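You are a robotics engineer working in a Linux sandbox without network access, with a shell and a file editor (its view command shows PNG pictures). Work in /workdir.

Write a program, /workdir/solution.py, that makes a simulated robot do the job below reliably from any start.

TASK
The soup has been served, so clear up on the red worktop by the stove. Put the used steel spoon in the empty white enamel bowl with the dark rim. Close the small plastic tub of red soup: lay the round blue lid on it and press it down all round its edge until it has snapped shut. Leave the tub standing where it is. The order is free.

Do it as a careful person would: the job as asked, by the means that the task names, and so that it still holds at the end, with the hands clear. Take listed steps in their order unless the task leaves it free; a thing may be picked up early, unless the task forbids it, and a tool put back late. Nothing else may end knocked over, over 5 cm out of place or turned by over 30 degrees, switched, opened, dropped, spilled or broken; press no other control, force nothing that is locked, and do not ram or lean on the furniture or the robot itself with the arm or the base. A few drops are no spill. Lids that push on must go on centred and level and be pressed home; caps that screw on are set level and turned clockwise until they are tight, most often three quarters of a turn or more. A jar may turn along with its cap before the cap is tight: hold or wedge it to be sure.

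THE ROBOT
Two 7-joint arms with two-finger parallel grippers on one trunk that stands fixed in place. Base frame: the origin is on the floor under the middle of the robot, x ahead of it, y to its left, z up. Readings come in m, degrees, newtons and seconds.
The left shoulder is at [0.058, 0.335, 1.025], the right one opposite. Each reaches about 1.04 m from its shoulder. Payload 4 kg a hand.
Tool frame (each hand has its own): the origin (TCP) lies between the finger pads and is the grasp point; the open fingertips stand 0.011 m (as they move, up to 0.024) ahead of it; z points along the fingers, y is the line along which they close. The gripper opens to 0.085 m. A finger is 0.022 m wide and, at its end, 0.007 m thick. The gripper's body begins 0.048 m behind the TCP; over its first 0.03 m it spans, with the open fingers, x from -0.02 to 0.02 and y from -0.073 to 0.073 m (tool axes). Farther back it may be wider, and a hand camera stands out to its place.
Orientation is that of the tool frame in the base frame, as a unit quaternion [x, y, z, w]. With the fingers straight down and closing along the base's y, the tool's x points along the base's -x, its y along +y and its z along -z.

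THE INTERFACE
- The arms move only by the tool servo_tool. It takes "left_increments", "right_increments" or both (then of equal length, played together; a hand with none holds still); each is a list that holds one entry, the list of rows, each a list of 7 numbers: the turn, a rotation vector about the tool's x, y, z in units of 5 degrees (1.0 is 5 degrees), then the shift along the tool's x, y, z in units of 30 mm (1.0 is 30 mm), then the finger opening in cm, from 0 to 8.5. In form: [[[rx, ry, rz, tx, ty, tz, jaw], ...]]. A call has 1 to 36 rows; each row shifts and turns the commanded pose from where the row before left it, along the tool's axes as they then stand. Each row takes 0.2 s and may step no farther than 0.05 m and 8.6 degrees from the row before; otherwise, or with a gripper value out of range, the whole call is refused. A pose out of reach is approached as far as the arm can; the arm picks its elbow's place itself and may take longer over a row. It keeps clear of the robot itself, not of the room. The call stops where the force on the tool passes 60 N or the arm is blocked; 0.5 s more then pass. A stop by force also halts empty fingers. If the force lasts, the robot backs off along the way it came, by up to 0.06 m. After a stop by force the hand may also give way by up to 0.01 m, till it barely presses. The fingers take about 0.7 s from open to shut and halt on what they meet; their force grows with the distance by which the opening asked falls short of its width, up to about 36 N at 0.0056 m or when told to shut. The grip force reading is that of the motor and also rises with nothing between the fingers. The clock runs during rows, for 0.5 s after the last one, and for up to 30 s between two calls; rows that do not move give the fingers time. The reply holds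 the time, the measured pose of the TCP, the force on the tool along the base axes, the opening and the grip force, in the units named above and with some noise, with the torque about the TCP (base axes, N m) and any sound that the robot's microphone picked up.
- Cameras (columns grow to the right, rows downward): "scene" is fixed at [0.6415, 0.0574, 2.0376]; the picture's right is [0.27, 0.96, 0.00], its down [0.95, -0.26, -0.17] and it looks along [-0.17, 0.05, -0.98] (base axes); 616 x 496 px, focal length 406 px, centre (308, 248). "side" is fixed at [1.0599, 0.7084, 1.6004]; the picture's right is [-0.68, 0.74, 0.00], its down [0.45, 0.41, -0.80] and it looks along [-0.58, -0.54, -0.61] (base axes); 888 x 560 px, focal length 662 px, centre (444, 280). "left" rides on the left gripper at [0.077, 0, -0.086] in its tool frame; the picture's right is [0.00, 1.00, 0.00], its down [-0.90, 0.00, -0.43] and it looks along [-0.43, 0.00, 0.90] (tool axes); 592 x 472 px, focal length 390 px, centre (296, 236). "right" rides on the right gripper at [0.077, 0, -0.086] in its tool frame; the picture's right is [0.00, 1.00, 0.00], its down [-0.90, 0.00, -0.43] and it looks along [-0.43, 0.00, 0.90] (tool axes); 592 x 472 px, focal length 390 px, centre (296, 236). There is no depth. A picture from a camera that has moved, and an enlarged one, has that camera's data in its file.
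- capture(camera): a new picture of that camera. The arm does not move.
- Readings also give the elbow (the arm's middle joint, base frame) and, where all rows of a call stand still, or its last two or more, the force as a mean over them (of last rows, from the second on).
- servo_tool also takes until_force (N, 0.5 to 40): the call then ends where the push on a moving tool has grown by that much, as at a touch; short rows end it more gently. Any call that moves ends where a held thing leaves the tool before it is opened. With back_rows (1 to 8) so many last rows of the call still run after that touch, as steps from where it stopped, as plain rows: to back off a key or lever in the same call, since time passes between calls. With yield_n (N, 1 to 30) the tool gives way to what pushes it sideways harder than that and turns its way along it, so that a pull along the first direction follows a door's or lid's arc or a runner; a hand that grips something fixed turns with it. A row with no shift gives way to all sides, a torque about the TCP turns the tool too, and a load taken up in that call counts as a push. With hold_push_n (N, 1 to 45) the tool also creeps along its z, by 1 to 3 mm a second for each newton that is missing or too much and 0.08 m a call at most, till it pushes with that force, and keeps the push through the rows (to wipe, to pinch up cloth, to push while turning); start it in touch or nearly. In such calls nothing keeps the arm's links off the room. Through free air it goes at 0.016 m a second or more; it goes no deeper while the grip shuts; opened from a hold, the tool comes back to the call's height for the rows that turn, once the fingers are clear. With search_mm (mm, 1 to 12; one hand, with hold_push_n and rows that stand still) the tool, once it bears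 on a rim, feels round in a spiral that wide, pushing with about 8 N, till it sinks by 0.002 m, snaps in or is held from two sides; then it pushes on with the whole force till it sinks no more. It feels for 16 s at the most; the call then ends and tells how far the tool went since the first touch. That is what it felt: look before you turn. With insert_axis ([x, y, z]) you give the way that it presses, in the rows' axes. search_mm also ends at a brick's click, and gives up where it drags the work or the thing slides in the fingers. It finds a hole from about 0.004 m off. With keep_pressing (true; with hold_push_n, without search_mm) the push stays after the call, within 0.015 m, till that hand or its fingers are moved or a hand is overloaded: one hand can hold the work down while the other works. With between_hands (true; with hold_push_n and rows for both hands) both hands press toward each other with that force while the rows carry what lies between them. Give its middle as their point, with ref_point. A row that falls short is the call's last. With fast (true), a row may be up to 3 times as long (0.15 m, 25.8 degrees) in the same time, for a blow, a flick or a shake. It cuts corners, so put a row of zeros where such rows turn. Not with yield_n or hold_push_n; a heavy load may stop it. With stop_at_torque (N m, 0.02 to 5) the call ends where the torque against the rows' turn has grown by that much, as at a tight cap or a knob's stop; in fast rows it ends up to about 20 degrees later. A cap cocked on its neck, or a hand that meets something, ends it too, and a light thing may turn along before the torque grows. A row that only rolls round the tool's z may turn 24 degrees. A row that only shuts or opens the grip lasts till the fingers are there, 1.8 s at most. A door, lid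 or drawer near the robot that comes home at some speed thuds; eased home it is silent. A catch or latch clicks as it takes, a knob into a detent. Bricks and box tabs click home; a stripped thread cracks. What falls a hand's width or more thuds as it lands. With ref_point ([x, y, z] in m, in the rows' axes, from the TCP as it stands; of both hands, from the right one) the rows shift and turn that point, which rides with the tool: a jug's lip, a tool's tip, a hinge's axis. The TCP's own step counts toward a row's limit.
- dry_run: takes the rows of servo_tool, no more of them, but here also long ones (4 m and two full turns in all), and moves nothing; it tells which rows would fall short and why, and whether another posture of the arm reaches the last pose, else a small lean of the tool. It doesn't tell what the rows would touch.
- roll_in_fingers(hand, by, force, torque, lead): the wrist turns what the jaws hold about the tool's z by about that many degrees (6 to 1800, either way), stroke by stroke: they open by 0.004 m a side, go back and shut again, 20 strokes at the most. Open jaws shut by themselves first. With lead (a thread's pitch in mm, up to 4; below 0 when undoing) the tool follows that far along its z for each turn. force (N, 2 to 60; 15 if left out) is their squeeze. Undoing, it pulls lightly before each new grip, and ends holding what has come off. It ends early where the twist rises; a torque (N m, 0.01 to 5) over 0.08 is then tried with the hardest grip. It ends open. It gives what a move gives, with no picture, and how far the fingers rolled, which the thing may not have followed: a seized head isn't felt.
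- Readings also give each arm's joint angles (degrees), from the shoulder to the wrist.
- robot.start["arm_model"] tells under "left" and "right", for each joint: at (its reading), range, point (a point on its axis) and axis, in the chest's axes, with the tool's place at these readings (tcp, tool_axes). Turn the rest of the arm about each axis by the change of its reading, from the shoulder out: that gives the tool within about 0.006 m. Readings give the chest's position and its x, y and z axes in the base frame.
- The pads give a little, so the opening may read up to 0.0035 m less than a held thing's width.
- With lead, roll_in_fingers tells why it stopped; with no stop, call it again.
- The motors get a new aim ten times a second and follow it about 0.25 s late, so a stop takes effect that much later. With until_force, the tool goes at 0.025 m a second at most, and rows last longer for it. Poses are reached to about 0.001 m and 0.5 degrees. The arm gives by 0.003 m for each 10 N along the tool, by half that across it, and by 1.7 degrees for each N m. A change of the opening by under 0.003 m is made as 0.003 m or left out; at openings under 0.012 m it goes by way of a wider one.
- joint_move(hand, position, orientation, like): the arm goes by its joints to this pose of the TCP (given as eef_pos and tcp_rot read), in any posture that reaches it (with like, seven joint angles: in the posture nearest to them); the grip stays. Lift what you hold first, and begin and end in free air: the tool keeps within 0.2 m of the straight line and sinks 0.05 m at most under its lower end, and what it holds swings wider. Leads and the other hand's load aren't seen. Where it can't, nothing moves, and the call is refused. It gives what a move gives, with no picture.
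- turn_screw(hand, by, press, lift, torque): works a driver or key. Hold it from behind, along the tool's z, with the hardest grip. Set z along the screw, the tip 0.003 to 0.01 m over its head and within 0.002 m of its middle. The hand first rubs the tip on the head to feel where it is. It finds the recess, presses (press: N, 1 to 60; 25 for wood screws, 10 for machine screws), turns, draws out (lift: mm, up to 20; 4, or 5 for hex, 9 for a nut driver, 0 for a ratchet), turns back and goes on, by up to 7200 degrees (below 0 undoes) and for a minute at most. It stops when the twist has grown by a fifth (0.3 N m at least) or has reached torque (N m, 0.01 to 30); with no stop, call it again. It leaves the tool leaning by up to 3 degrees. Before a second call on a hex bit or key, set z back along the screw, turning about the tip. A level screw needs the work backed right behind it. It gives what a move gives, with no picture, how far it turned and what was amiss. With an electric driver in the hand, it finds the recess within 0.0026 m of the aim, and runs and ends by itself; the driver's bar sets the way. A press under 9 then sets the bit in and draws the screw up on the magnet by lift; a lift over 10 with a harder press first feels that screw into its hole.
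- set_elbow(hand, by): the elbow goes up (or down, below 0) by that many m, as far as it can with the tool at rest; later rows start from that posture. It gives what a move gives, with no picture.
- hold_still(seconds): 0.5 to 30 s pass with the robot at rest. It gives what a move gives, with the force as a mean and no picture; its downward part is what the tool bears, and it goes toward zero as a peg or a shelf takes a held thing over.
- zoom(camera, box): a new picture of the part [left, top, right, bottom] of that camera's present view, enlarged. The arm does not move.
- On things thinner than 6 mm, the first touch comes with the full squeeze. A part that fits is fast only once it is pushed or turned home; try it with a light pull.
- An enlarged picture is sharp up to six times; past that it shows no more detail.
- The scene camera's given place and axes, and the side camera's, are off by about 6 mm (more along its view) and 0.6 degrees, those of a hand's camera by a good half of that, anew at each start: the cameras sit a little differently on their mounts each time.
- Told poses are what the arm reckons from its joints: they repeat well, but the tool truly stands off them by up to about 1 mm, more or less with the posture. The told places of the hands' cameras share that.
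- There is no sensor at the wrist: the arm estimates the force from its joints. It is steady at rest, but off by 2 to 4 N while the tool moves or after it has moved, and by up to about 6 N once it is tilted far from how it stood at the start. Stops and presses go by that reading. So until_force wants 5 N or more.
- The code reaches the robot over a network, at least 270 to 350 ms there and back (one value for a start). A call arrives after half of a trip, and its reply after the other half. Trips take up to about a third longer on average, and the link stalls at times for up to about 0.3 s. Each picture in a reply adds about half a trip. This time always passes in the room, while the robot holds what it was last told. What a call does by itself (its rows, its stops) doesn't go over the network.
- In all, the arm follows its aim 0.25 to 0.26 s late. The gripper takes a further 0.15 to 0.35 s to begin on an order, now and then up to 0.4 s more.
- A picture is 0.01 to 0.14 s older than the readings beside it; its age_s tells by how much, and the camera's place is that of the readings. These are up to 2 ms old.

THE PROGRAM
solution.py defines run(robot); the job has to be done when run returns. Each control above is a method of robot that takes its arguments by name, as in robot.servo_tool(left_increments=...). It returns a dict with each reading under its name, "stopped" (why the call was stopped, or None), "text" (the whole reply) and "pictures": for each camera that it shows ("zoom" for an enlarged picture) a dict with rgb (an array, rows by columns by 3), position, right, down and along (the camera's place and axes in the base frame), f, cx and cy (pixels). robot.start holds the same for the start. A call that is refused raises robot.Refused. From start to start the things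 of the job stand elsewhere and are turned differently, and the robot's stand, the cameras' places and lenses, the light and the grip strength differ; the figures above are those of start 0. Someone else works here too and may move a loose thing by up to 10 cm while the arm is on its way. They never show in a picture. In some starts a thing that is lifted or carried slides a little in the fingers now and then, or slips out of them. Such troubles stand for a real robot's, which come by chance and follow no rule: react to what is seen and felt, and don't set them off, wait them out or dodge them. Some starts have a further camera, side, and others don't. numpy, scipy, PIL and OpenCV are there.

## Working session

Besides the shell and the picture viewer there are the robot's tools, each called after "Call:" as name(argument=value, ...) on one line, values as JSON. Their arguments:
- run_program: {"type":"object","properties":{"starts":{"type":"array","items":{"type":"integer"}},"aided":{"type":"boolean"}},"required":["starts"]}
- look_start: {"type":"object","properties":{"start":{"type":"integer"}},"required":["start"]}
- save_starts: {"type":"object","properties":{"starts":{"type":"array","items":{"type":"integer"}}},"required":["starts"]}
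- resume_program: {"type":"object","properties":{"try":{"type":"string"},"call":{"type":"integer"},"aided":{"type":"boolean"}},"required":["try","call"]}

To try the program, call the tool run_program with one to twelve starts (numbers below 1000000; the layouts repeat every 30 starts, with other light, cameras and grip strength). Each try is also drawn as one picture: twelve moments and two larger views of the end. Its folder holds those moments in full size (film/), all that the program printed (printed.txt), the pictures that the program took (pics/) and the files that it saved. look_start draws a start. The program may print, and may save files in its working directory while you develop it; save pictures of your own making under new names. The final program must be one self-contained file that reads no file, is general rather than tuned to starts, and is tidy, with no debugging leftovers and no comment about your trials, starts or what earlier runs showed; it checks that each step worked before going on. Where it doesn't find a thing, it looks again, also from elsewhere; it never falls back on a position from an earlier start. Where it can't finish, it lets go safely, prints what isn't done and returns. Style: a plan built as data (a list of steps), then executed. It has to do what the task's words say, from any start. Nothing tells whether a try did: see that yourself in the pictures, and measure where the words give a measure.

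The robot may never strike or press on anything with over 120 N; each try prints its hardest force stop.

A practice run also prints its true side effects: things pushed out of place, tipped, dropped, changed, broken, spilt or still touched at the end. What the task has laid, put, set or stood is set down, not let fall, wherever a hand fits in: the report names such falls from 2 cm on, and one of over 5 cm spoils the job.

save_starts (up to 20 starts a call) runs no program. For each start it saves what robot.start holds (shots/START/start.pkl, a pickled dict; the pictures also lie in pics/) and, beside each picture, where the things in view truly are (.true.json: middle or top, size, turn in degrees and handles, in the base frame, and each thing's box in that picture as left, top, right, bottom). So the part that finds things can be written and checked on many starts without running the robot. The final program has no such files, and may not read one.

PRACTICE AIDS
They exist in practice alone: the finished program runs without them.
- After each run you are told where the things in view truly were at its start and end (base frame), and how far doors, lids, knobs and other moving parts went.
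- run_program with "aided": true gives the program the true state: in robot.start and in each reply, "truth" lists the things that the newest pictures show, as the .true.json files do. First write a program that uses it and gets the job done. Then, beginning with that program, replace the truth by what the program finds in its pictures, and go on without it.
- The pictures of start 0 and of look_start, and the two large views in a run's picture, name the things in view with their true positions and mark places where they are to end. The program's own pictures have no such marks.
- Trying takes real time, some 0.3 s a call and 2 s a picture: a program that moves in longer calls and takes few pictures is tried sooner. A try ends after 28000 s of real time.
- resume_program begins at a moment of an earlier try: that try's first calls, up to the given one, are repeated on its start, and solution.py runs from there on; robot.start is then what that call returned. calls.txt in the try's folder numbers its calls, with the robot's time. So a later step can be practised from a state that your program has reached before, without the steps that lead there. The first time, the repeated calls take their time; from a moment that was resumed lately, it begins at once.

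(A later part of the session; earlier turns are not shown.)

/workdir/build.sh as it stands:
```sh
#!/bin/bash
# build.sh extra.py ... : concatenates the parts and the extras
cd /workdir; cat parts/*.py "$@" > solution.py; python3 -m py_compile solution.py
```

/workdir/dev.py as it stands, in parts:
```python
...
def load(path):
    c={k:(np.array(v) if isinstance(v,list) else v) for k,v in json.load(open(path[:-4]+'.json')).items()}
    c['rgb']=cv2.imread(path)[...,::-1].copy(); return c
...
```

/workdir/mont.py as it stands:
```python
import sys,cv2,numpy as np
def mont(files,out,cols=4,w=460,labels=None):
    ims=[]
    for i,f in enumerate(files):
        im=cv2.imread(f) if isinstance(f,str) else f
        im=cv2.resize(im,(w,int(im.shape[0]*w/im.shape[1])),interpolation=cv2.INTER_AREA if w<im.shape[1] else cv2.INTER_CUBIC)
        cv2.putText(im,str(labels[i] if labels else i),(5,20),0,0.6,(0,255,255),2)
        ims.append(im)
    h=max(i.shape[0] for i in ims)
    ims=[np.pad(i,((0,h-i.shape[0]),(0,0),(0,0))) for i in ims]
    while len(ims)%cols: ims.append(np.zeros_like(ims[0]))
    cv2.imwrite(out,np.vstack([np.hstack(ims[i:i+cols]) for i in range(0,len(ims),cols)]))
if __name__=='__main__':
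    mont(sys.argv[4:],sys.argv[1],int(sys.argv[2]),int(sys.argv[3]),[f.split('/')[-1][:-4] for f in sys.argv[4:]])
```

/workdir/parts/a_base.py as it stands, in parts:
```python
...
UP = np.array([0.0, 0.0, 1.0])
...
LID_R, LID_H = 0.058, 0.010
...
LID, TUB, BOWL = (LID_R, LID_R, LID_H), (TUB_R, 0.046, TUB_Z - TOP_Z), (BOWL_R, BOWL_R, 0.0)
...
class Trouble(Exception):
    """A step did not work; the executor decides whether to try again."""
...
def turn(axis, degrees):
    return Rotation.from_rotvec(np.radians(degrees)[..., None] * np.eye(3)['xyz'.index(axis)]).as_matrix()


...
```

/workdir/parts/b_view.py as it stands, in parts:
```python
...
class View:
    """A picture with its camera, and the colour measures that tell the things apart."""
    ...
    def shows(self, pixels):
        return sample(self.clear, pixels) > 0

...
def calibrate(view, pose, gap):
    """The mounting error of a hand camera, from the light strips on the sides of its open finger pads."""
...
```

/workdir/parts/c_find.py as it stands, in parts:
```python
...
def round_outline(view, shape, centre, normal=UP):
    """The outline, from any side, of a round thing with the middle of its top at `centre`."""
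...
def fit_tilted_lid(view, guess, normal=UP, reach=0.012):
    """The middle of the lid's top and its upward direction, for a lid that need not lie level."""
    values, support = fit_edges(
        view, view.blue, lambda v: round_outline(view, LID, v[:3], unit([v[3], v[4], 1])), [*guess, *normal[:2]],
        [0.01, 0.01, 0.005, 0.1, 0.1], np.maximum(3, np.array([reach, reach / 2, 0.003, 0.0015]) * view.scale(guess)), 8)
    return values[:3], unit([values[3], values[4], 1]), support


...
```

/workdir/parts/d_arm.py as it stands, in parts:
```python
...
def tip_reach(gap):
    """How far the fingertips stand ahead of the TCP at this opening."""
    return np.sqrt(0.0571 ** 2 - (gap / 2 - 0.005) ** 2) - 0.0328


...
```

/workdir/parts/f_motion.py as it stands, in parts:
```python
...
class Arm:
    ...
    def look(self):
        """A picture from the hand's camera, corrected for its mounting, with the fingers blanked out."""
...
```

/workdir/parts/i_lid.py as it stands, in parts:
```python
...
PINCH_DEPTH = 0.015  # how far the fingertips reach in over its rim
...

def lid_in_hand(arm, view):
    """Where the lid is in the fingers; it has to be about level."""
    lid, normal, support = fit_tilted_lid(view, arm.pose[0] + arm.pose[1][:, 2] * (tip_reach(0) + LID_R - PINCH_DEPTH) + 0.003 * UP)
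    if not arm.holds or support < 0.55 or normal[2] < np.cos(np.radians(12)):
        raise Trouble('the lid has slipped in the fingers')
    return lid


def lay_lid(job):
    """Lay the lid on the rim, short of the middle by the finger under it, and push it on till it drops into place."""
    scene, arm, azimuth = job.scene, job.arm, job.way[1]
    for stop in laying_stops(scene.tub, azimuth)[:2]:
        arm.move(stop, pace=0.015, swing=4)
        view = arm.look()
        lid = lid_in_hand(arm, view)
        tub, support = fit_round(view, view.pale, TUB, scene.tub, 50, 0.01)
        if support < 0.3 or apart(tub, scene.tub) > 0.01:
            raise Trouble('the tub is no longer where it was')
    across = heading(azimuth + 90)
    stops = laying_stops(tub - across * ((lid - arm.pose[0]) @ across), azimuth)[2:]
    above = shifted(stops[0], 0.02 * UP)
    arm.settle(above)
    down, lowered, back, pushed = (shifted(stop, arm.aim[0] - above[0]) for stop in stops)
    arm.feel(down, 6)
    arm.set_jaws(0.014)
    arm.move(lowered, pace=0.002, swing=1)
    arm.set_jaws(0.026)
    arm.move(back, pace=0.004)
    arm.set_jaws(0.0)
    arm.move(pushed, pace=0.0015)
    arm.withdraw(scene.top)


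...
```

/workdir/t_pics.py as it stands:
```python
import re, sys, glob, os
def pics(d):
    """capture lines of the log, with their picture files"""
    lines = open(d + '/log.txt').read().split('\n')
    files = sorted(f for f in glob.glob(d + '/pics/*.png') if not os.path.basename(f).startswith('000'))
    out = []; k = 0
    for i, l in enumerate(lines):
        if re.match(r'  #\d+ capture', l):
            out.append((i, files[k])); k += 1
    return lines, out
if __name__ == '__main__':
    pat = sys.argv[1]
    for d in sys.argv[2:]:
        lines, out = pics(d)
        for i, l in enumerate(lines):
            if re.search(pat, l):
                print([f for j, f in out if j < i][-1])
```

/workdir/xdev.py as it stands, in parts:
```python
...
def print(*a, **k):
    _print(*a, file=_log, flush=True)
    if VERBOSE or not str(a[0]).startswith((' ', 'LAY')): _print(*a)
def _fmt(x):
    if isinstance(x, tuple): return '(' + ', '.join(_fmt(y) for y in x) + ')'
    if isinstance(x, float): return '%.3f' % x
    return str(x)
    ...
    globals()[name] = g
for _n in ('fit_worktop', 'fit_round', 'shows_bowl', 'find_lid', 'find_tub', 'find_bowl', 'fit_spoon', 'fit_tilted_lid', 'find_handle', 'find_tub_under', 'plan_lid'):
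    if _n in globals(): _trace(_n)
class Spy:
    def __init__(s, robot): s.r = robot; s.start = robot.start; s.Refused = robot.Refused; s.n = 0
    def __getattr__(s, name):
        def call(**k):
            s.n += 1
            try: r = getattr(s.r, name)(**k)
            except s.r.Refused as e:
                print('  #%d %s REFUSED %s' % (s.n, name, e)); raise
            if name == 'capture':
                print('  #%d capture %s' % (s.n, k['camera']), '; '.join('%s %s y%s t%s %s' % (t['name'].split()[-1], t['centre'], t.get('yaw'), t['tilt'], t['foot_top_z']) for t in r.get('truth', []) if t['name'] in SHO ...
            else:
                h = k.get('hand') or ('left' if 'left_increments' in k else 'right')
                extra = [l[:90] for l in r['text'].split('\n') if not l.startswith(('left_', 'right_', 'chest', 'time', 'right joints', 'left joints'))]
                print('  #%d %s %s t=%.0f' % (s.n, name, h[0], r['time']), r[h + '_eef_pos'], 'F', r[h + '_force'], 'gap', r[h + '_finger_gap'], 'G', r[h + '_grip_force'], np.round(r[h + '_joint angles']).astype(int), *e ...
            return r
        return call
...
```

```bash
cd /workdir; F=$(python3 t_pics.py 'lid has slipped' runs/049_start138); python3 mont.py tmp/m.png 4 440 $F; python3 - <<'E'
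import re,glob
for d in sorted(glob.glob('runs/040_*')+glob.glob('runs/049_*')):
    L=open(d+'/log.txt').read().split('\n')
    for i,l in enumerate(L):
        m=re.search(r'gap (0\.009\d) G ([\d.]+)',l)
        if m and 'gap 0.03' in L[i-1]:
            rows=[re.search(r't=(\d+).*gap ([\d.]+) G ([\d.]+)',x) for x in L[i:i+5]]
            fit=next(x for x in L[i:] if 'fit_tilted' in x)
            print(d[-3:], ' '.join('%s/%s'%(r[2][3:],r[3]) for r in rows if r), fit[fit.index('], [')+2:], 'SLIP' if any('slipped' in x for x in L[i:i+9]) else '')
E
```

```text
133 097/20.4 097/21.2 097/20.7 097/21.0 097/20.6  [0.0012 0.0394 0.9992], 0.627) 
134 096/28.6 096/28.9 096/28.1 096/29.0 096/29.1  [-0.0282  0.0359  0.999 ], 0.802) 
135 096/33.9 096/33.8 096/33.4 096/33.5 096/33.7  [0.0323 0.0423 0.9986], 0.925) 
136 097/44.7 097/42.8 097/43.8 097/43.8 097/43.5  [0.0052 0.0499 0.9987], 0.752) 
137 095/43.8 095/43.8 095/43.6 095/43.8 095/43.8  [0.0067 0.0466 0.9989], 0.957) 
138 097/27.0 097/26.7 097/27.4 097/27.2 097/26.3  [0.0769 0.0717 0.9945], 0.464) SLIP
138 097/26.4 099/14.4 097/27.0 097/26.8 097/26.4  [0.0074 0.1204 0.9927], 0.526) SLIP
138 097/27.0 097/26.2 097/26.6 097/26.2 097/27.4  [0.0399 0.0659 0.997 ], 0.539) SLIP
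138 097/26.8 097/27.4 097/26.1 092/26.3 092/26.3  [-0.1618  0.0984  0.9819], 0.288) SLIP
138 097/26.5 097/26.7 097/26.7 092/26.4 092/26.7  [-0.1138  0.1258  0.9855], 0.319) SLIP
138 097/26.5 097/27.2 097/26.6 097/27.1 097/27.1  [0.0439 0.0618 0.9971], 0.476) SLIP
138 097/26.5 097/26.3 097/26.6 097/26.3 097/27.1  [-0.0161  0.1667  0.9859], 0.463) SLIP
138 097/27.0 097/27.2 097/26.6 097/26.5 097/26.9  [0.1081 0.0831 0.9907], 0.489) SLIP
138 097/26.6 097/26.9 097/26.9 097/27.1 097/27.0  [0.1077 0.0885 0.9902], 0.551) 
139 096/40.8 096/40.6 096/41.0 096/41.2 096/40.4  [0.0316 0.0422 0.9986], 0.865) 
140 097/23.4 097/23.5 097/24.0 097/23.8 097/24.6  [0.0316 0.0494 0.9983], 0.866) 
141 097/21.9 097/22.3 097/22.1 097/21.9 097/21.7  [0.0264 0.0692 0.9973], 0.677) 
142 096/33.9 096/33.6 096/33.8 096/33.3 096/33.8  [0.0146 0.0393 0.9991], 0.851) 
143 097/21.6 097/0.0 097/21.2 097/22.0 097/22.5  [-0.0895  0.0641  0.9939], 0.664) 
144 096/41.0 096/40.5 096/41.0 096/40.7 096/40.7  [0.014  0.0707 0.9974], 0.739) 
```

View /workdir/tmp/m.png

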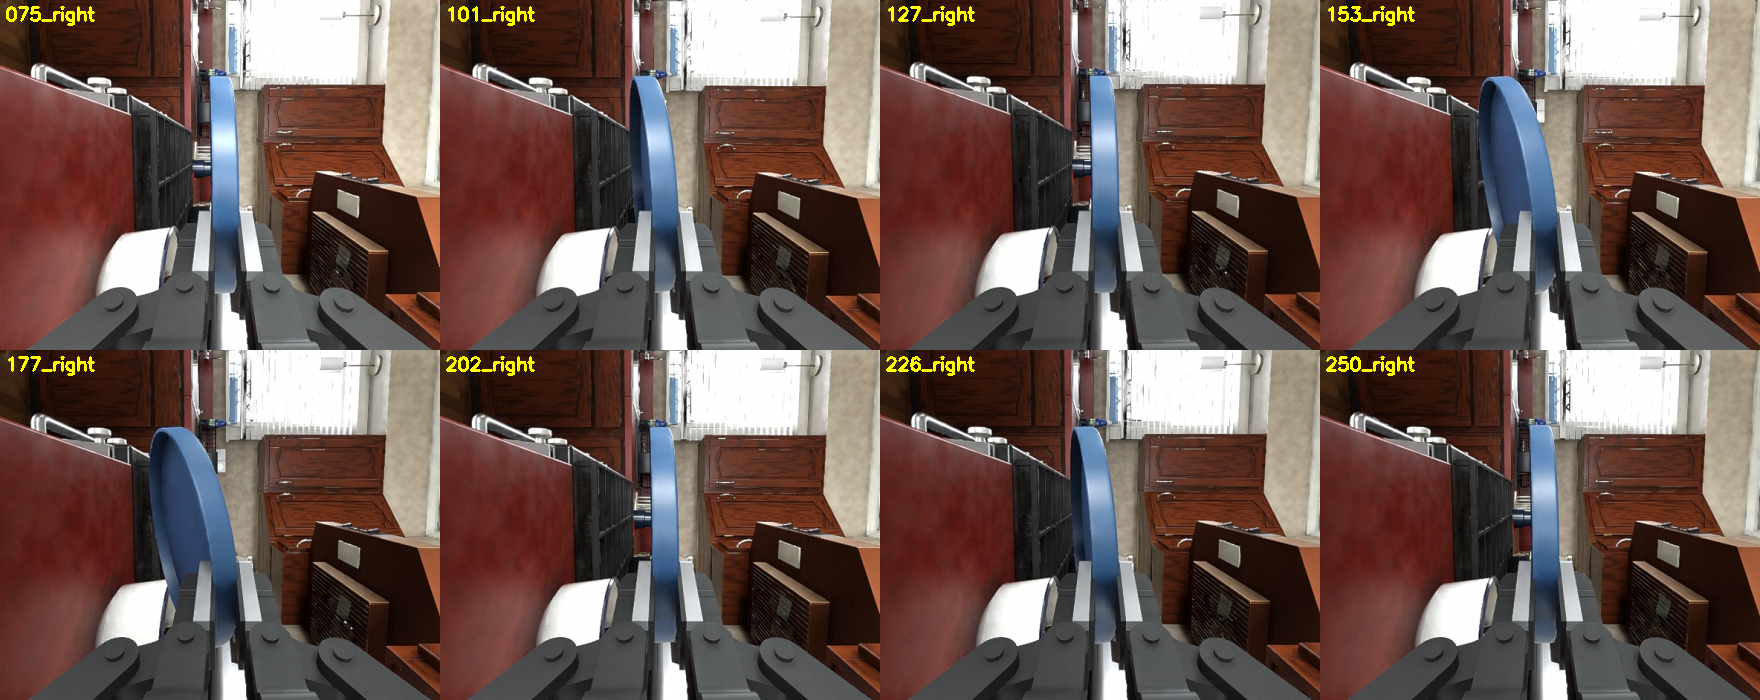

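```bash
cd /workdir; cat runs/049_start138/pics/075_right.json; echo; cat runs/049_start138/pics/000_right.json; echo; sed -n 1,40p t_find.py; cat dev.py | head -40
```

```text
{"position": [0.4006, -0.1257, 1.0609], "right": [0.0005, -0.0029, 1.0], "down": [0.6354, -0.7722, -0.0026], "along": [0.7722, 0.6354, 0.0014], "f": 389.6, "cx": 296.0, "cy": 236.0, "age_s": 0.037}
{"position": [0.2682, -0.1484, 1.2733], "right": [0.0013, 1.0, 0.0018], "down": [0.9027, -0.0019, 0.4303], "along": [0.4303, 0.0011, -0.9027], "f": 389.6, "cx": 296.0, "cy": 236.0, "age_s": 0.039}
import sys
exec(''.join(open(f'parts/{p}.py').read() for p in('a_base','b_view','c_find')))
import dev,time,pickle
np.set_printoptions(suppress=True,linewidth=200,precision=1)
cam=sys.argv[1]; tops={}
for s in range(int(sys.argv[2]),int(sys.argv[3])):
    d=dev.start(s); T=dev.truth(s); v=View(d['pictures'][cam]); t=time.time()
    top=find_worktop(View(d['pictures']['scene']) if cam!='side' else v)
    o='%d top %s %.1f'%(s,np.round(top.corner[:2]*1000),top.azimuth) if top else '%d NO TOP'%s
    if top is None: top=find_worktop(View(d['pictures']['scene']))
    if cam in('left','right'):
        v=v.remounted(calibrate(v,(np.array(d[cam+'_eef_pos']),Rotation.from_quat(d[cam+'_tcp_rot']).as_matrix()),d[cam+'_finger_gap']))
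    res={}
    for n,f in(('soup tub lid',find_lid),('soup tub',find_tub),('enamel bowl',find_bowl)):
        c=f(v,top); res[n]=c
        o+=' | %s %s'%(n[-3:],'--' if c is None else (c-T[n]['centre'])[:2]*1000 if n in T else c[:2]*1000)
    sp=find_spoon(v,top)
    o+=' | sp %s (%.1fs)'%('--' if sp is None else np.r_[(sp.centre-T['spoon']['centre'])[:2]*1000,wrap(sp.azimuth-T['spoon']['yaw'])],time.time()-t)
    print(o,flush=True)
    if cam=='scene':
        e=(res['soup tub']-T['soup tub']['centre']+sp.centre-T['spoon']['centre'])/2
        tops[s]=dict(corner=at_height(top.corner-e,TOP_Z),lid=at_height(res['soup tub lid']-e,0.92),tub=at_height(T['soup tub']['centre'],TUB_Z),bowl=at_height(T['enamel bowl']['centre'],BOWL_Z),spoon=(at_height(T['spoon']['centre'],TOP_Z),T['spoon']['yaw']))
if cam=='scene': pickle.dump(tops,open('tmp/layouts.pkl','wb'))
import numpy as np, cv2, pickle, json, glob
from lib0 import *
from mont import mont
def load(path):
    c={k:(np.array(v) if isinstance(v,list) else v) for k,v in json.load(open(path[:-4]+'.json')).items()}
    c['rgb']=cv2.imread(path)[...,::-1].copy(); return c
def start(s): return pickle.load(open(f'shots/{s}/start.pkl','rb'))
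def truth(s):
    T={}
    for k in (s%30,s%30+30,s):
        for f in glob.glob(f'shots/{k}/pics/*.true.json'):
            for t in json.load(open(f))['things']: T[t['name']]=t
    return T
def back(c,uv,z):
    uv=np.asarray(uv,float)
    d=c['along']+((uv[...,:1]-c['cx'])*c['right']+(uv[...,1:]-c['cy'])*c['down'])/c['f']
    return c['position']+d*((z-c['position'][2])/d[...,2:])
def rect(c,z=0.91,x=(0.35,1.25),y=(-0.55,0.4),res=0.002):
    X,Y=np.meshgrid(np.arange(x[1],x[0],-res),np.arange(y[1],y[0],-res),indexing='ij')
    uv=proj(c,np.stack([X,Y,np.full_like(X,z)],-1)).astype(np.float32)
    return cv2.remap(c['rgb'],uv[...,0]-.5,uv[...,1]-.5,cv2.INTER_LINEAR)
def grid(c,P,e1,e2,r1,r2,g,px=0.00025):
    a=np.arange(r1[0],r1[1],px); b=np.arange(r2[1],r2[0],-px); A,Bz=np.meshgrid(a,b)
    uv=proj(c,P+A[...,None]*e1+Bz[...,None]*e2).astype(np.float32)-.5
    im=cv2.remap(c['rgb'],uv[...,0],uv[...,1],cv2.INTER_LINEAR)[...,::-1].copy(); im=(255*(im/255.)**0.7).astype(np.uint8)
    for t in np.arange(-1,1,g):
        x=int(round((t-r1[0])/px)); y=int(round((r2[1]-t)/px)); col=(0,255,255) if abs(t)<1e-6 else (0,160,0)
        cv2.line(im,(x,0),(x,len(b)),col,1); cv2.line(im,(0,y),(len(a),y),col,1); cv2.putText(im,'%d'%round(t*1000),(0,y),0,0.4,(255,255,255)); cv2.putText(im,'%d'%round(t*1000),(x,len(b)-4),0,0.4,(255,255,255))
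    return im
```

```bash
cd /workdir; cat > t_hand.py <<'E'
import sys, re, glob, pickle, os
exec(''.join(open(f'parts/{p}.py').read() for p in('a_base','b_view','c_find','d_arm','e_spoonplan','f_motion','g_job','h_spoon','i_lid')))
import dev, t_pics
np.set_printoptions(suppress=True,linewidth=200,precision=1)
C=np.array([[0,1,0],[-0.9027,0,-0.4303],[-0.4303,0,0.9027]]).T
def pose_of(pic):
    R=View(pic).axes@C.T; R=Rotation.from_matrix(R).as_matrix()
    return pic['position']-R@[0.077,0,-0.086],R
class FakeArm(Arm):
    def __init__(s,pic,mount,gap,side='right'):
        s.side=side; s.mount=mount; s._p=pose_of(pic); s.jaw=0
        s.reply={side+'_finger_gap':gap}
        class R:
            def capture(_,camera): return {'pictures':{side:pic}}
        s.robot=R()
    @property
    def pose(s): return s._p
def mount_of(d,side='right'):
    p=dev.load(f'{d}/pics/000_{side}.png'); return calibrate(View(p),pose_of(p),0.0853)
def inhand(dirs):
    for d in dirs:
        lines,out=t_pics.pics(d); m=mount_of(d)
        for i,f in out:
            g=re.search(r'gap ([\d.]+)',lines[i-1])
            if 'right' in f and g and 0.006<float(g[1])<0.0105 and 'fit_tilted' in lines[i+1]:
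                yield f,FakeArm(dev.load(f),m,float(g[1]))
def overlay(f,view,c,n,k=3,shape=None):
    im=cv2.imread(f); p,o=round_outline(view,shape or LID,c,n); ok=o.any(1)
    x0,y0=200,70; im=cv2.resize(im[y0:y0+340,x0:x0+140],None,fx=k,fy=k,interpolation=cv2.INTER_CUBIC)
    for q,s in zip(p[ok],view.shows(p[None])[0][ok]): cv2.circle(im,tuple(((q-[x0,y0])*k).astype(int)),1,(0,255,255) if s else (0,0,255),-1)
    return im
if __name__=='__main__':
    ims=[]
    for f,arm in inhand(sys.argv[1:]):
        v=arm.look(); c,n,s=fit_tilted_lid(v,arm.pose[0]+arm.pose[1][:,2]*(tip_reach(0)+LID_R-PINCH_DEPTH)+0.003*UP)
        print(f,(c-arm.pose[0])@arm.pose[1]*1000,np.degrees(n@arm.pose[1])[[0,2]],round(s,2))
        ims.append(overlay(f,v,c,n))
    cv2.imwrite('tmp/m.png',np.hstack(ims[:4]))
E
python3 t_hand.py runs/049_start138
```

```text
runs/049_start138/pics/075_right.png [ 3.8 -1.7 63.2] [-2.2  5.6] 0.45
runs/049_start138/pics/101_right.png [ 0.8 -0.8 67.9] [2.4 6.3] 0.55
runs/049_start138/pics/127_right.png [ 4.2  0.3 63.8] [-0.5  4.5] 0.55
runs/049_start138/pics/153_right.png [ 6.   5.7 59.5] [9.3 2.2] 0.41
runs/049_start138/pics/177_right.png [ 4.1  2.6 75.3] [9.5 3.4] 0.35
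runs/049_start138/pics/202_right.png [ 3.5 -1.4 64.2] [-1.9  5.5] 0.45
runs/049_start138/pics/226_right.png [ 0.9 -0.4 67.7] [5.  8.1] 0.46
runs/049_start138/pics/250_right.png [ 4.1 -3.6 63.1] [-3.6  7. ] 0.49
runs/049_start138/pics/274_right.png [ 3.6 -3.9 62.9] [-3.6  7.3] 0.53
runs/049_start138/pics/276_right.png [-0.   2.7 62.5] [2.  3.2] 0.86
runs/049_start138/pics/278_right.png [-0.2  2.7 58.8] [1.8 3.1] 0.83
```

View /workdir/tmp/m.png

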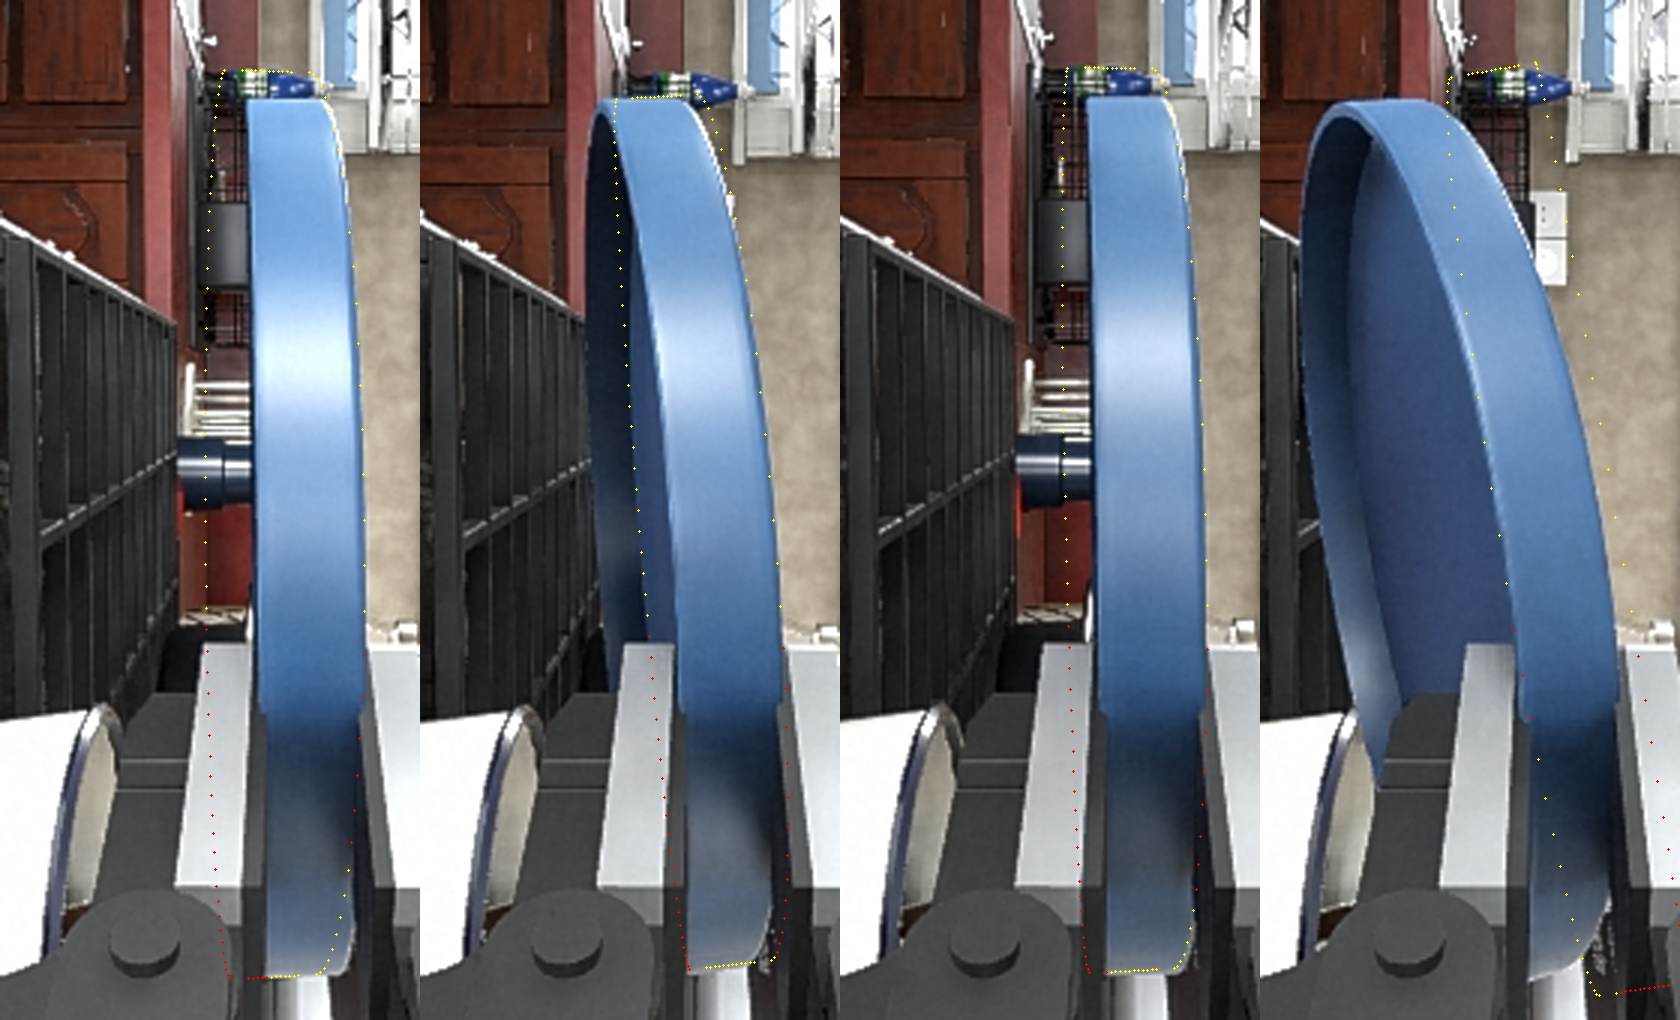

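```bash
cd /workdir; cat > t_hand2.py <<'E'
from t_hand import *
def inh(arm,view,reach,droops):
    ahead=arm.pose[1][:,2]; rim=arm.pose[0]+ahead*(tip_reach(0)-PINCH_DEPTH)+LID_H/2*arm.pose[1][:,1]*np.sign(arm.pose[1][2,1])
    up=arm.pose[1][:,1]*np.sign(arm.pose[1][2,1])
    fits=[fit_tilted_lid(view,rim+LID_R*(np.cos(a)*ahead-np.sin(a)*up),np.cos(a)*up+np.sin(a)*ahead,reach) for a in np.radians(droops)]
    return max(fits,key=lambda f:f[2])
ims=[]
for f,arm in inhand(sorted(glob.glob('runs/040_*')+glob.glob('runs/049_*'))):
    v=arm.look(); o=f[14:17]+f[-14:-10]
    r=[fit_tilted_lid(v,arm.pose[0]+arm.pose[1][:,2]*(tip_reach(0)+LID_R-PINCH_DEPTH)+0.003*UP)]+[inh(arm,v,re,np.arange(0,36,4)) for re in (0.003,0.005)]
    for c,n,s in r: o+=' | %s %s %.2f'%((c-arm.pose[0])@arm.pose[1]*1000,np.degrees(n@arm.pose[1])[[0,2]],s)
    print(o)
    if r[1][2]<0.8: ims.append(overlay(f,v,*r[1][:2],k=2))
cv2.imwrite('tmp/m.png',np.hstack(ims[:7]))
E
OMP_NUM_THREADS=1 python3 t_hand2.py | sed 's/  */ /g'
```

```text
120/091 | [ 2.1 2.4 69.6] [5.3 3.5] 0.19 | [ -1.2 -15.8 63.1] [-1.1 20.1] 0.86 | [ -1.1 -15.7 62.9] [-1.1 20.1] 0.88
120/118 | [-1.3 -9.3 69.3] [ 0.6 14.5] 0.53 | [ -1. -10. 66.7] [-0.5 14.7] 0.80 | [ -1. -10.1 66.7] [-0.5 14.7] 0.81
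120/144 | [ 1.7 2. 55.4] [4.9 4.9] 0.55 | [-0.7 -4.8 67.5] [-0.4 9.6] 0.74 | [-0.9 -4.9 68.6] [-0.4 9.6] 0.75
120/146 | [-0.1 1.4 66.4] [4.6 5.4] 0.63 | [-0.7 -4.9 65.4] [-0.5 9.6] 0.78 | [-0.7 -4.9 65.4] [-0.5 9.6] 0.78
120/148 | [-0.6 -4.9 65.5] [-0.7 9.3] 0.74 | [-0.6 -4.8 65.4] [-0.6 9.4] 0.76 | [-0.6 -4.8 65.6] [-0.6 9.4] 0.78
121/104 | [ 8.2 1.8 65.5] [0.6 1.1] 0.43 | [ 0.7 -21.9 64. ] [-0.1 26.1] 0.91 | [ 0.7 -21.9 64. ] [-0.2 26.1] 0.89
121/130 | [ 0.6 -0.4 61.3] [-0.3 5.1] 0.69 | [-1. -0.9 73.4] [-0.2 5.8] 0.79 | [-0.9 -0.9 72.8] [-0.2 5.8] 0.79
121/132 | [ 1. -0.4 58.7] [-0.4 5. ] 0.93 | [ 1. -0.3 58.7] [-0.4 5. ] 0.90 | [ 1. -0.4 58.8] [-0.4 4.9] 0.91
121/134 | [ 1.2 -0.8 56.2] [2.1 6.6] 0.81 | [ 1.1 -0.8 56.7] [2.1 6.6] 0.84 | [ 1.1 -0.8 56.3] [2.1 6.6] 0.82
122/092 | [ 0.3 3.8 62. ] [1.7 1.8] 0.71 | [ 0.2 3.8 62.8] [1.7 1.8] 0.71 | [ 0.3 3.8 62.5] [1.7 1.8] 0.71
122/095 | [-0.1 1.2 64.6] [-0.4 3.6] 0.76 | [-0.1 1.8 65.6] [-0.3 3. ] 0.75 | [-1.8 2. 78.9] [-0.1 3.8] 0.76
122/097 | [-0.3 0.7 65.1] [-0.8 4. ] 0.91 | [-0.2 1.5 65. ] [-0.5 3.1] 0.66 | [-0.3 0.9 65.1] [-0.7 3.8] 0.91
125/091 | [ 1.1 -8.7 64.5] [ 3.2 13.9] 0.65 | [ 1.5 -11.8 61.2] [ 0.5 16.2] 0.86 | [ 1.5 -11.8 61.2] [ 0.5 16.2] 0.86
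125/118 | [-0. 1.2 63. ] [-0.3 3.5] 0.93 | [-0. 1.5 63. ] [-0.1 3.4] 0.88 | [-0.1 0.8 63. ] [-0.6 3.9] 0.91
125/120 | [ 0.1 0.5 63. ] [1.4 5. ] 0.85 | [ 0.1 0.5 63. ] [1.4 5. ] 0.86 | [ 0.1 0.5 63. ] [1.4 5. ] 0.88
125/123 | [ 0.1 0.5 63.1] [1.3 5. ] 0.85 | [ 0. 0.3 63. ] [1. 5.] 0.86 | [ 0. 0.2 62.9] [0.8 5. ] 0.86
126/119 | [-0.3 4.3 78.1] [3.8 0.4] 0.65 | [ 0.9 -0.5 63.2] [-0.8 5. ] 0.81 | [ 0.9 -0.5 63.2] [-0.8 5. ] 0.81
126/121 | [ 0.9 -0.1 62.2] [-0.4 4.7] 0.88 | [ 0.9 -0.4 62.2] [-0.7 5. ] 0.89 | [ 0.9 -0.4 62.2] [-0.7 5. ] 0.89
126/123 | [ 0.9 -0.3 62.2] [-0.6 4.9] 0.87 | [ 0.9 -0.4 62.1] [-0.7 5. ] 0.88 | [ 0.9 -0.5 62.1] [-0.7 5. ] 0.87
128/092 | [ 6.8 1.5 76.5] [6.1 2.9] 0.36 | [ -0.3 -35.3 62. ] [-1.5 38.4] 0.93 | [ -0.4 -35.3 62.1] [-1.5 38.4] 0.91
128/136 | [ 5.9 1.1 69.9] [5.3 3.1] 0.37 | [ -1.2 -24.7 64.3] [-1.3 28.6] 0.93 | [ -1.2 -24.7 64.3] [-1.3 28.6] 0.93
128/161 | [-0.7 -5.5 68.8] [-0.3 10.3] 0.75 | [-0.6 -5.5 67.7] [-0.5 10.2] 0.81 | [-0.8 -5.5 68.9] [-0.3 10.4] 0.78
128/163 | [-0.5 -5.4 67. ] [-0.2 10.3] 0.71 | [-0.4 -5.6 66.9] [-0.3 10.4] 0.74 | [-0.6 -5.5 67. ] [-0.3 10.4] 0.74
128/165 | [-0.6 -5. 67.9] [ 0.3 10.1] 0.63 | [-0.7 -5.4 67.8] [-0.3 10.2] 0.75 | [-0.7 -5.5 67.8] [-0.4 10.2] 0.74
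129/177 | [ 1.8 1.1 65.3] [-0.8 3.4] 0.87 | [ 1.8 1.2 65.2] [-0.7 3.4] 0.87 | [ 1.8 0.7 65.3] [-1.2 3.9] 0.89
129/179 | [ 1.8 0.1 61.6] [0.3 4.8] 0.85 | [ 1.8 0.1 61.6] [0.3 4.8] 0.88 | [ 1.8 -0.4 61.6] [-0.1 5.1] 0.90
129/181 | [ 1.7 0.2 61.6] [0.2 4.7] 0.85 | [ 1.8 0.1 61.5] [0.1 4.7] 0.86 | [ 1.8 0.2 61.5] [0.2 4.7] 0.85
130/094 | [ 0.8 3. 64.9] [0.8 2.4] 0.83 | [ 0.8 3. 64.9] [0.8 2.4] 0.83 | [ 0.8 3. 64.9] [0.8 2.4] 0.83
130/097 | [ 1. 3.1 64. ] [1. 2.4] 0.93 | [ 1. 3.1 64. ] [1. 2.4] 0.93 | [ 1. 3.1 64. ] [1. 2.4] 0.93
130/099 | [ 0.8 1.4 64.2] [-0.4 3.5] 0.85 | [ 0.7 1.2 64.2] [-0.5 3.7] 0.87 | [ 0.9 3.1 64.1] [1. 2.4] 0.88
131/074 | [-0.1 1.7 74.9] [0.2 3.6] 0.76 | [-0.2 1.7 75.9] [0.2 3.7] 0.78 | [-0.1 1.7 75. ] [0.2 3.6] 0.75
131/076 | [ 1.1 1.8 64.9] [0.2 3.2] 0.88 | [ 1.2 1.8 64.8] [0.2 3.2] 0.88 | [ 1.2 1.8 64.9] [0.2 3.2] 0.89
131/078 | [ 1.1 1.8 64.9] [0.2 3.2] 0.88 | [ 1.1 1.5 64.8] [-0.2 3.2] 0.91 | [ 1.1 1.8 64.9] [0.2 3.2] 0.89
132/088 | [-7.1 3.1 77.2] [12.6 5.9] 0.35 | [ 0.2 -25.6 64.7] [-0.4 29.6] 0.93 | [ 0.2 -25.6 64.7] [-0.4 29.6] 0.94
132/115 | [-0.5 3.1 63.2] [2.5 3.1] 0.78 | [-0.5 3.1 63.2] [2.5 3.1] 0.79 | [-0.5 3.1 63.2] [2.5 3.1] 0.78
132/117 | [-0.3 3.2 62. ] [2.5 3. ] 0.78 | [-0.7 0.1 62. ] [-0.5 4.5] 0.89 | [-0.7 0.1 62. ] [-0.5 4.5] 0.94
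132/120 | [-0.4 3.2 62.2] [2.5 3. ] 0.75 | [-0.4 3.2 62.2] [2.4 2.9] 0.76 | [-0.4 3.2 62.2] [2.5 3. ] 0.75
133/091 | [ 1.6 3.3 64.8] [1. 2.] 0.65 | [ 1.5 2.7 65.2] [0.3 2.3] 0.63 | [ 1.6 3.4 65. ] [1. 2.] 0.66
133/094 | [ 1.6 3.5 64.5] [1.2 2.1] 0.86 | [ 1.5 2.4 64.5] [-0.1 2.4] 0.91 | [ 1.6 3.5 64.5] [1.2 2.1] 0.88
133/096 | [ 1.6 3.5 64.6] [1.2 2. ] 0.86 | [ 1.6 3.5 64.6] [1.2 2. ] 0.86 | [ 1.6 3.5 64.6] [1.2 2. ] 0.86
134/093 | [ 0.2 4.8 67.1] [2.5 1. ] 0.80 | [-0.1 0.4 67.2] [-1.1 4.1] 0.90 | [-0.1 0.6 67.2] [-1. 3.9] 0.90
134/095 | [-0.1 2.2 66.2] [0.2 2.7] 0.87 | [-0.1 2.1 66.3] [0.1 2.8] 0.87 | [-0.1 2.1 66.1] [0.1 2.8] 0.87
134/097 | [-0.3 1.1 67.4] [-0.5 3.7] 0.88 | [-0.3 0.7 67.4] [-0.8 4. ] 0.87 | [-0.2 0.6 67.3] [-0.9 4. ] 0.87
135/090 | [ 0.6 2. 66.7] [-0. 3.] 0.86 | [ 0.6 2. 66.7] [-0. 3.] 0.86 | [ 0.6 2. 66.7] [-0. 3.] 0.86
135/093 | [ 0.7 2.1 65.2] [0.2 2.9] 0.91 | [ 0.7 2.1 65.2] [0.2 2.9] 0.93 | [ 0.7 2.1 65.2] [0.2 2.9] 0.93
135/095 | [ 0.7 2.1 65.3] [0.3 3. ] 0.91 | [ 0.7 2.1 65.3] [0.3 3. ] 0.91 | [ 0.7 2.1 65.3] [0.3 3. ] 0.91
136/098 | [ 0.4 2.8 71.9] [0.8 2.8] 0.76 | [ 0.4 2.8 71.8] [0.8 2.8] 0.76 | [ 0.4 2.8 71.5] [0.8 2.8] 0.76
136/101 | [ 1.3 3. 64.4] [1.1 2.5] 0.91 | [ 1.3 3. 64.5] [1.1 2.5] 0.91 | [ 1.3 3. 64.5] [1.1 2.5] 0.91
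136/103 | [ 1.3 2.9 64.5] [1.1 2.5] 0.89 | [ 1.3 2.9 64.5] [1.1 2.5] 0.89 | [ 1.3 2.9 64.5] [1.1 2.5] 0.89
137/074 | [ 0.3 2.4 65.4] [0.2 2.8] 0.93 | [ 0.3 2.6 65.4] [0.3 2.7] 0.93 | [ 0.3 2.5 65.4] [0.3 2.7] 0.93
137/077 | [-0. 1.5 65.7] [-0.6 3.4] 0.96 | [-0.1 1.5 65.7] [-0.5 3.4] 0.96 | [-0.1 1.5 65.7] [-0.6 3.4] 0.96
137/079 | [-0.1 1.4 65.9] [-0.7 3.5] 0.89 | [-0.1 1.4 65.9] [-0.6 3.5] 0.89 | [-0.1 1.4 65.9] [-0.7 3.5] 0.89
138/075 | [ 3.8 -1.7 63.2] [-2.2 5.6] 0.45 | [-0.1 3. 67. ] [0.4 2.1] 0.78 | [-0.1 3. 67. ] [0.4 2.1] 0.78
138/101 | [ 0.8 -0.8 67.9] [2.4 6.3] 0.55 | [ 0.5 -5. 67.4] [-0.1 9.7] 0.81 | [ 0.5 -5. 67.4] [-0.1 9.7] 0.81
138/127 | [ 4.2 0.3 63.8] [-0.5 4.5] 0.55 | [ 0.2 3. 67.5] [0.4 2.1] 0.91 | [ 0.2 3. 67.5] [0.4 2.1] 0.90
138/153 | [ 6. 5.7 59.5] [9.3 2.2] 0.41 | [ 0.6 -15.8 64.7] [ 0. 20.4] 0.93 | [ 0.6 -15.8 64.7] [ 0. 20.4] 0.93
138/177 | [ 4.1 2.6 75.3] [9.5 3.4] 0.35 | [ 0.8 -18.6 61.6] [ 0.1 23.1] 0.89 | [ 0.8 -18.6 61.6] [ 0.1 23.2] 0.89
138/202 | [ 3.5 -1.4 64.2] [-1.9 5.5] 0.45 | [-0.5 3. 68. ] [0.3 2.1] 0.83 | [-0.5 3. 68. ] [0.4 2.1] 0.83
138/226 | [ 0.9 -0.4 67.7] [5. 8.1] 0.46 | [ 0.3 -4.7 66.5] [-0.3 9.4] 0.81 | [ 0.3 -4.7 66.6] [-0.3 9.4] 0.81
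138/250 | [ 4.1 -3.6 63.1] [-3.6 7. ] 0.49 | [ 0.8 3. 66.5] [0.4 2.1] 0.76 | [ 3.7 -0.7 63.8] [-1.9 4.8] 0.70
138/274 | [ 3.6 -3.9 62.9] [-3.6 7.3] 0.53 | [-0.4 3. 66.9] [0.5 2.2] 0.81 | [-0.4 3. 66.8] [0.5 2.2] 0.81
138/276 | [-0. 2.7 62.5] [2. 3.2] 0.86 | [-0. 2.7 62.5] [2. 3.2] 0.86 | [-0.3 0.5 62.5] [-0.2 4.1] 0.89
138/278 | [-0.2 2.7 58.8] [1.8 3.1] 0.83 | [-0.2 2.2 58.7] [1.3 3.2] 0.83 | [-0.4 1.2 58.8] [0.6 4. ] 0.84
139/089 | [ 1.3 1.9 64.9] [-0.2 3. ] 0.86 | [ 1.4 1.9 64.9] [-0.2 3.1] 0.88 | [ 1.3 1.9 64.9] [-0.2 3.1] 0.89
139/091 | [ 1.4 2. 63.7] [0. 3.1] 0.93 | [ 1.5 2. 63.7] [0. 3.1] 0.93 | [ 1.5 2. 63.7] [0. 3.1] 0.93
139/093 | [ 1.5 2. 63.6] [0.1 3.1] 0.91 | [ 1.5 2. 63.5] [0.1 3.1] 0.91 | [ 1.5 2. 63.6] [0.1 3.1] 0.91
140/074 | [ 0.5 1.6 65.5] [-0.5 3.2] 0.87 | [ 0.5 1.7 65.5] [-0.4 3.1] 0.87 | [ 0.5 1.6 65.5] [-0.5 3.2] 0.85
140/077 | [ 0.4 1.3 65.4] [-0.7 3.4] 0.90 | [ 0.4 1.7 65.4] [-0.5 3.1] 0.90 | [ 0.5 1.9 65.4] [-0.3 3. ] 0.89
140/079 | [ 0.4 1.8 65.7] [-0.2 3.1] 0.86 | [ 0.5 1.8 65.6] [-0.2 3.1] 0.86 | [ 0.4 1.8 65.6] [-0.2 3.1] 0.86
141/077 | [ 0.9 0.8 62.5] [0.7 4.4] 0.69 | [ 0. 0.6 69.9] [0.8 4.8] 0.69 | [ 0.9 0.8 62.4] [0.7 4.4] 0.69
141/080 | [ 0.9 0.9 62. ] [0.8 4.3] 0.86 | [ 0.9 0.9 62. ] [0.8 4.3] 0.86 | [ 0.9 0.9 62. ] [0.8 4.3] 0.86
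141/082 | [ 0.8 0.9 64.4] [0.8 4.4] 0.73 | [ 0.6 0.5 61.6] [0.2 4.5] 0.74 | [ 0.7 0.9 64.8] [0.8 4.4] 0.73
142/073 | [ 2.1 2.8 60.6] [0.6 2.3] 0.85 | [ 1.6 0.6 64.4] [-1. 3.9] 0.89 | [ 1.6 0.6 64.4] [-1. 3.9] 0.89
142/075 | [ 1.7 1.5 63.2] [-0.2 3.2] 0.93 | [ 1.6 0.5 63.3] [-1. 3.9] 0.93 | [ 1.7 1.3 63.2] [-0.3 3.4] 0.94
142/077 | [ 1.9 0.1 58.6] [0.1 4.7] 0.88 | [ 1.9 0.1 58.6] [0.1 4.7] 0.88 | [ 1.9 0.1 58.6] [0.1 4.7] 0.88
143/167 | [ 2.4 -0.7 65.5] [3.6 6.9] 0.65 | [ 1.8 -4.9 65.5] [0.1 9.6] 0.85 | [ 1.9 -4.8 65.2] [0.1 9.6] 0.83
143/169 | [ 1.7 -5.3 64.9] [-0. 10.1] 0.84 | [ 1.7 -5.4 64.9] [-0.1 10.1] 0.85 | [ 1.9 -4.9 64.6] [0.1 9.6] 0.83
143/171 | [ 1.7 -5. 64.9] [0.2 9.9] 0.79 | [ 1.7 -5.1 64.8] [0.2 9.9] 0.82 | [ 1.7 -5.1 64.9] [ 0.2 10. ] 0.84
144/091 | [ 0.7 1.6 63.5] [1.3 3.9] 0.74 | [ 0.5 0.2 63.5] [-0.3 4.3] 0.78 | [ 0.7 1.6 63.3] [1.2 3.8] 0.74
144/094 | [ 0.9 1.7 62.3] [1.3 3.8] 0.86 | [ 0.9 1.7 62.3] [1.3 3.8] 0.88 | [ 0.9 1.7 62.3] [1.2 3.8] 0.88
144/096 | [ 0.8 1.7 62.5] [1.2 3.7] 0.85 | [ 0.9 1.7 62.5] [1.2 3.7] 0.85 | [ 0.8 1.6 62.5] [1.1 3.7] 0.85
```

```bash
cd /workdir; python3 - <<'E'
s=open('parts/i_lid.py').read()
a,b=s.index('def lid_in_hand'),s.index('def lay_lid')
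s=s[:a]+'''def lid_in_hand(arm, view):
    """Where the lid is in the fingers. It can sag about the pinched edge, but has to be about level."""
    edge = arm.pose[0] + arm.pose[1] @ [0, LID_H / 2, tip_reach(0) - PINCH_DEPTH]
    sags = arm.pose[1] @ turn('x', np.arange(0, 37, 4))
    lid, normal, support = max((fit_tilted_lid(view, edge + LID_R * axes[:, 2], axes[:, 1], 0.004) for axes in sags), key=lambda fit: fit[2])
    if not arm.holds or support < 0.5 or normal[2] < np.cos(np.radians(12)):
        raise Trouble('the lid has slipped in the fingers')
    return lid


'''+s[b:]
open('parts/i_lid.py','w').write(s)
s=open('xdev.py').read()
s=s.replace("'fit_tilted_lid', ","'lid_in_hand', 'look_at_cover', ")
s=s.replace("class Spy:","""_ftl = fit_tilted_lid
def fit_tilted_lid(view, guess, normal=UP, reach=0.012):
    r = _ftl(view, guess, normal, reach)
    print('    fit_tilted_lid' if reach > 0.005 else '     in hand', '->', _fmt(r)); return r
class Spy:""")
open('xdev.py','w').write(s)
E
cat > t_hand3.py <<'E'
from t_hand import *
for f,arm in inhand(sorted(glob.glob('runs/040_*')+glob.glob('runs/049_*'))):
    try: r=(lid_in_hand(arm,arm.look())-arm.pose[0])@arm.pose[1]*1000
    except Trouble as t: print(f,t)
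print(arm.pose[1])
E
OMP_NUM_THREADS=1 python3 t_hand3.py; ./build.sh xdev.py
```

```text
runs/040_start120/pics/091_right.png the lid has slipped in the fingers
runs/040_start120/pics/118_right.png the lid has slipped in the fingers
runs/040_start121/pics/104_right.png the lid has slipped in the fingers
runs/040_start125/pics/091_right.png the lid has slipped in the fingers
runs/040_start128/pics/092_right.png the lid has slipped in the fingers
runs/040_start128/pics/136_right.png the lid has slipped in the fingers
runs/040_start132/pics/088_right.png the lid has slipped in the fingers
runs/049_start138/pics/153_right.png the lid has slipped in the fingers
runs/049_start138/pics/177_right.png the lid has slipped in the fingers
[[-0.8 -0.   0.6]
 [ 0.6 -0.   0.8]
 [ 0.   1.   0. ]]
```

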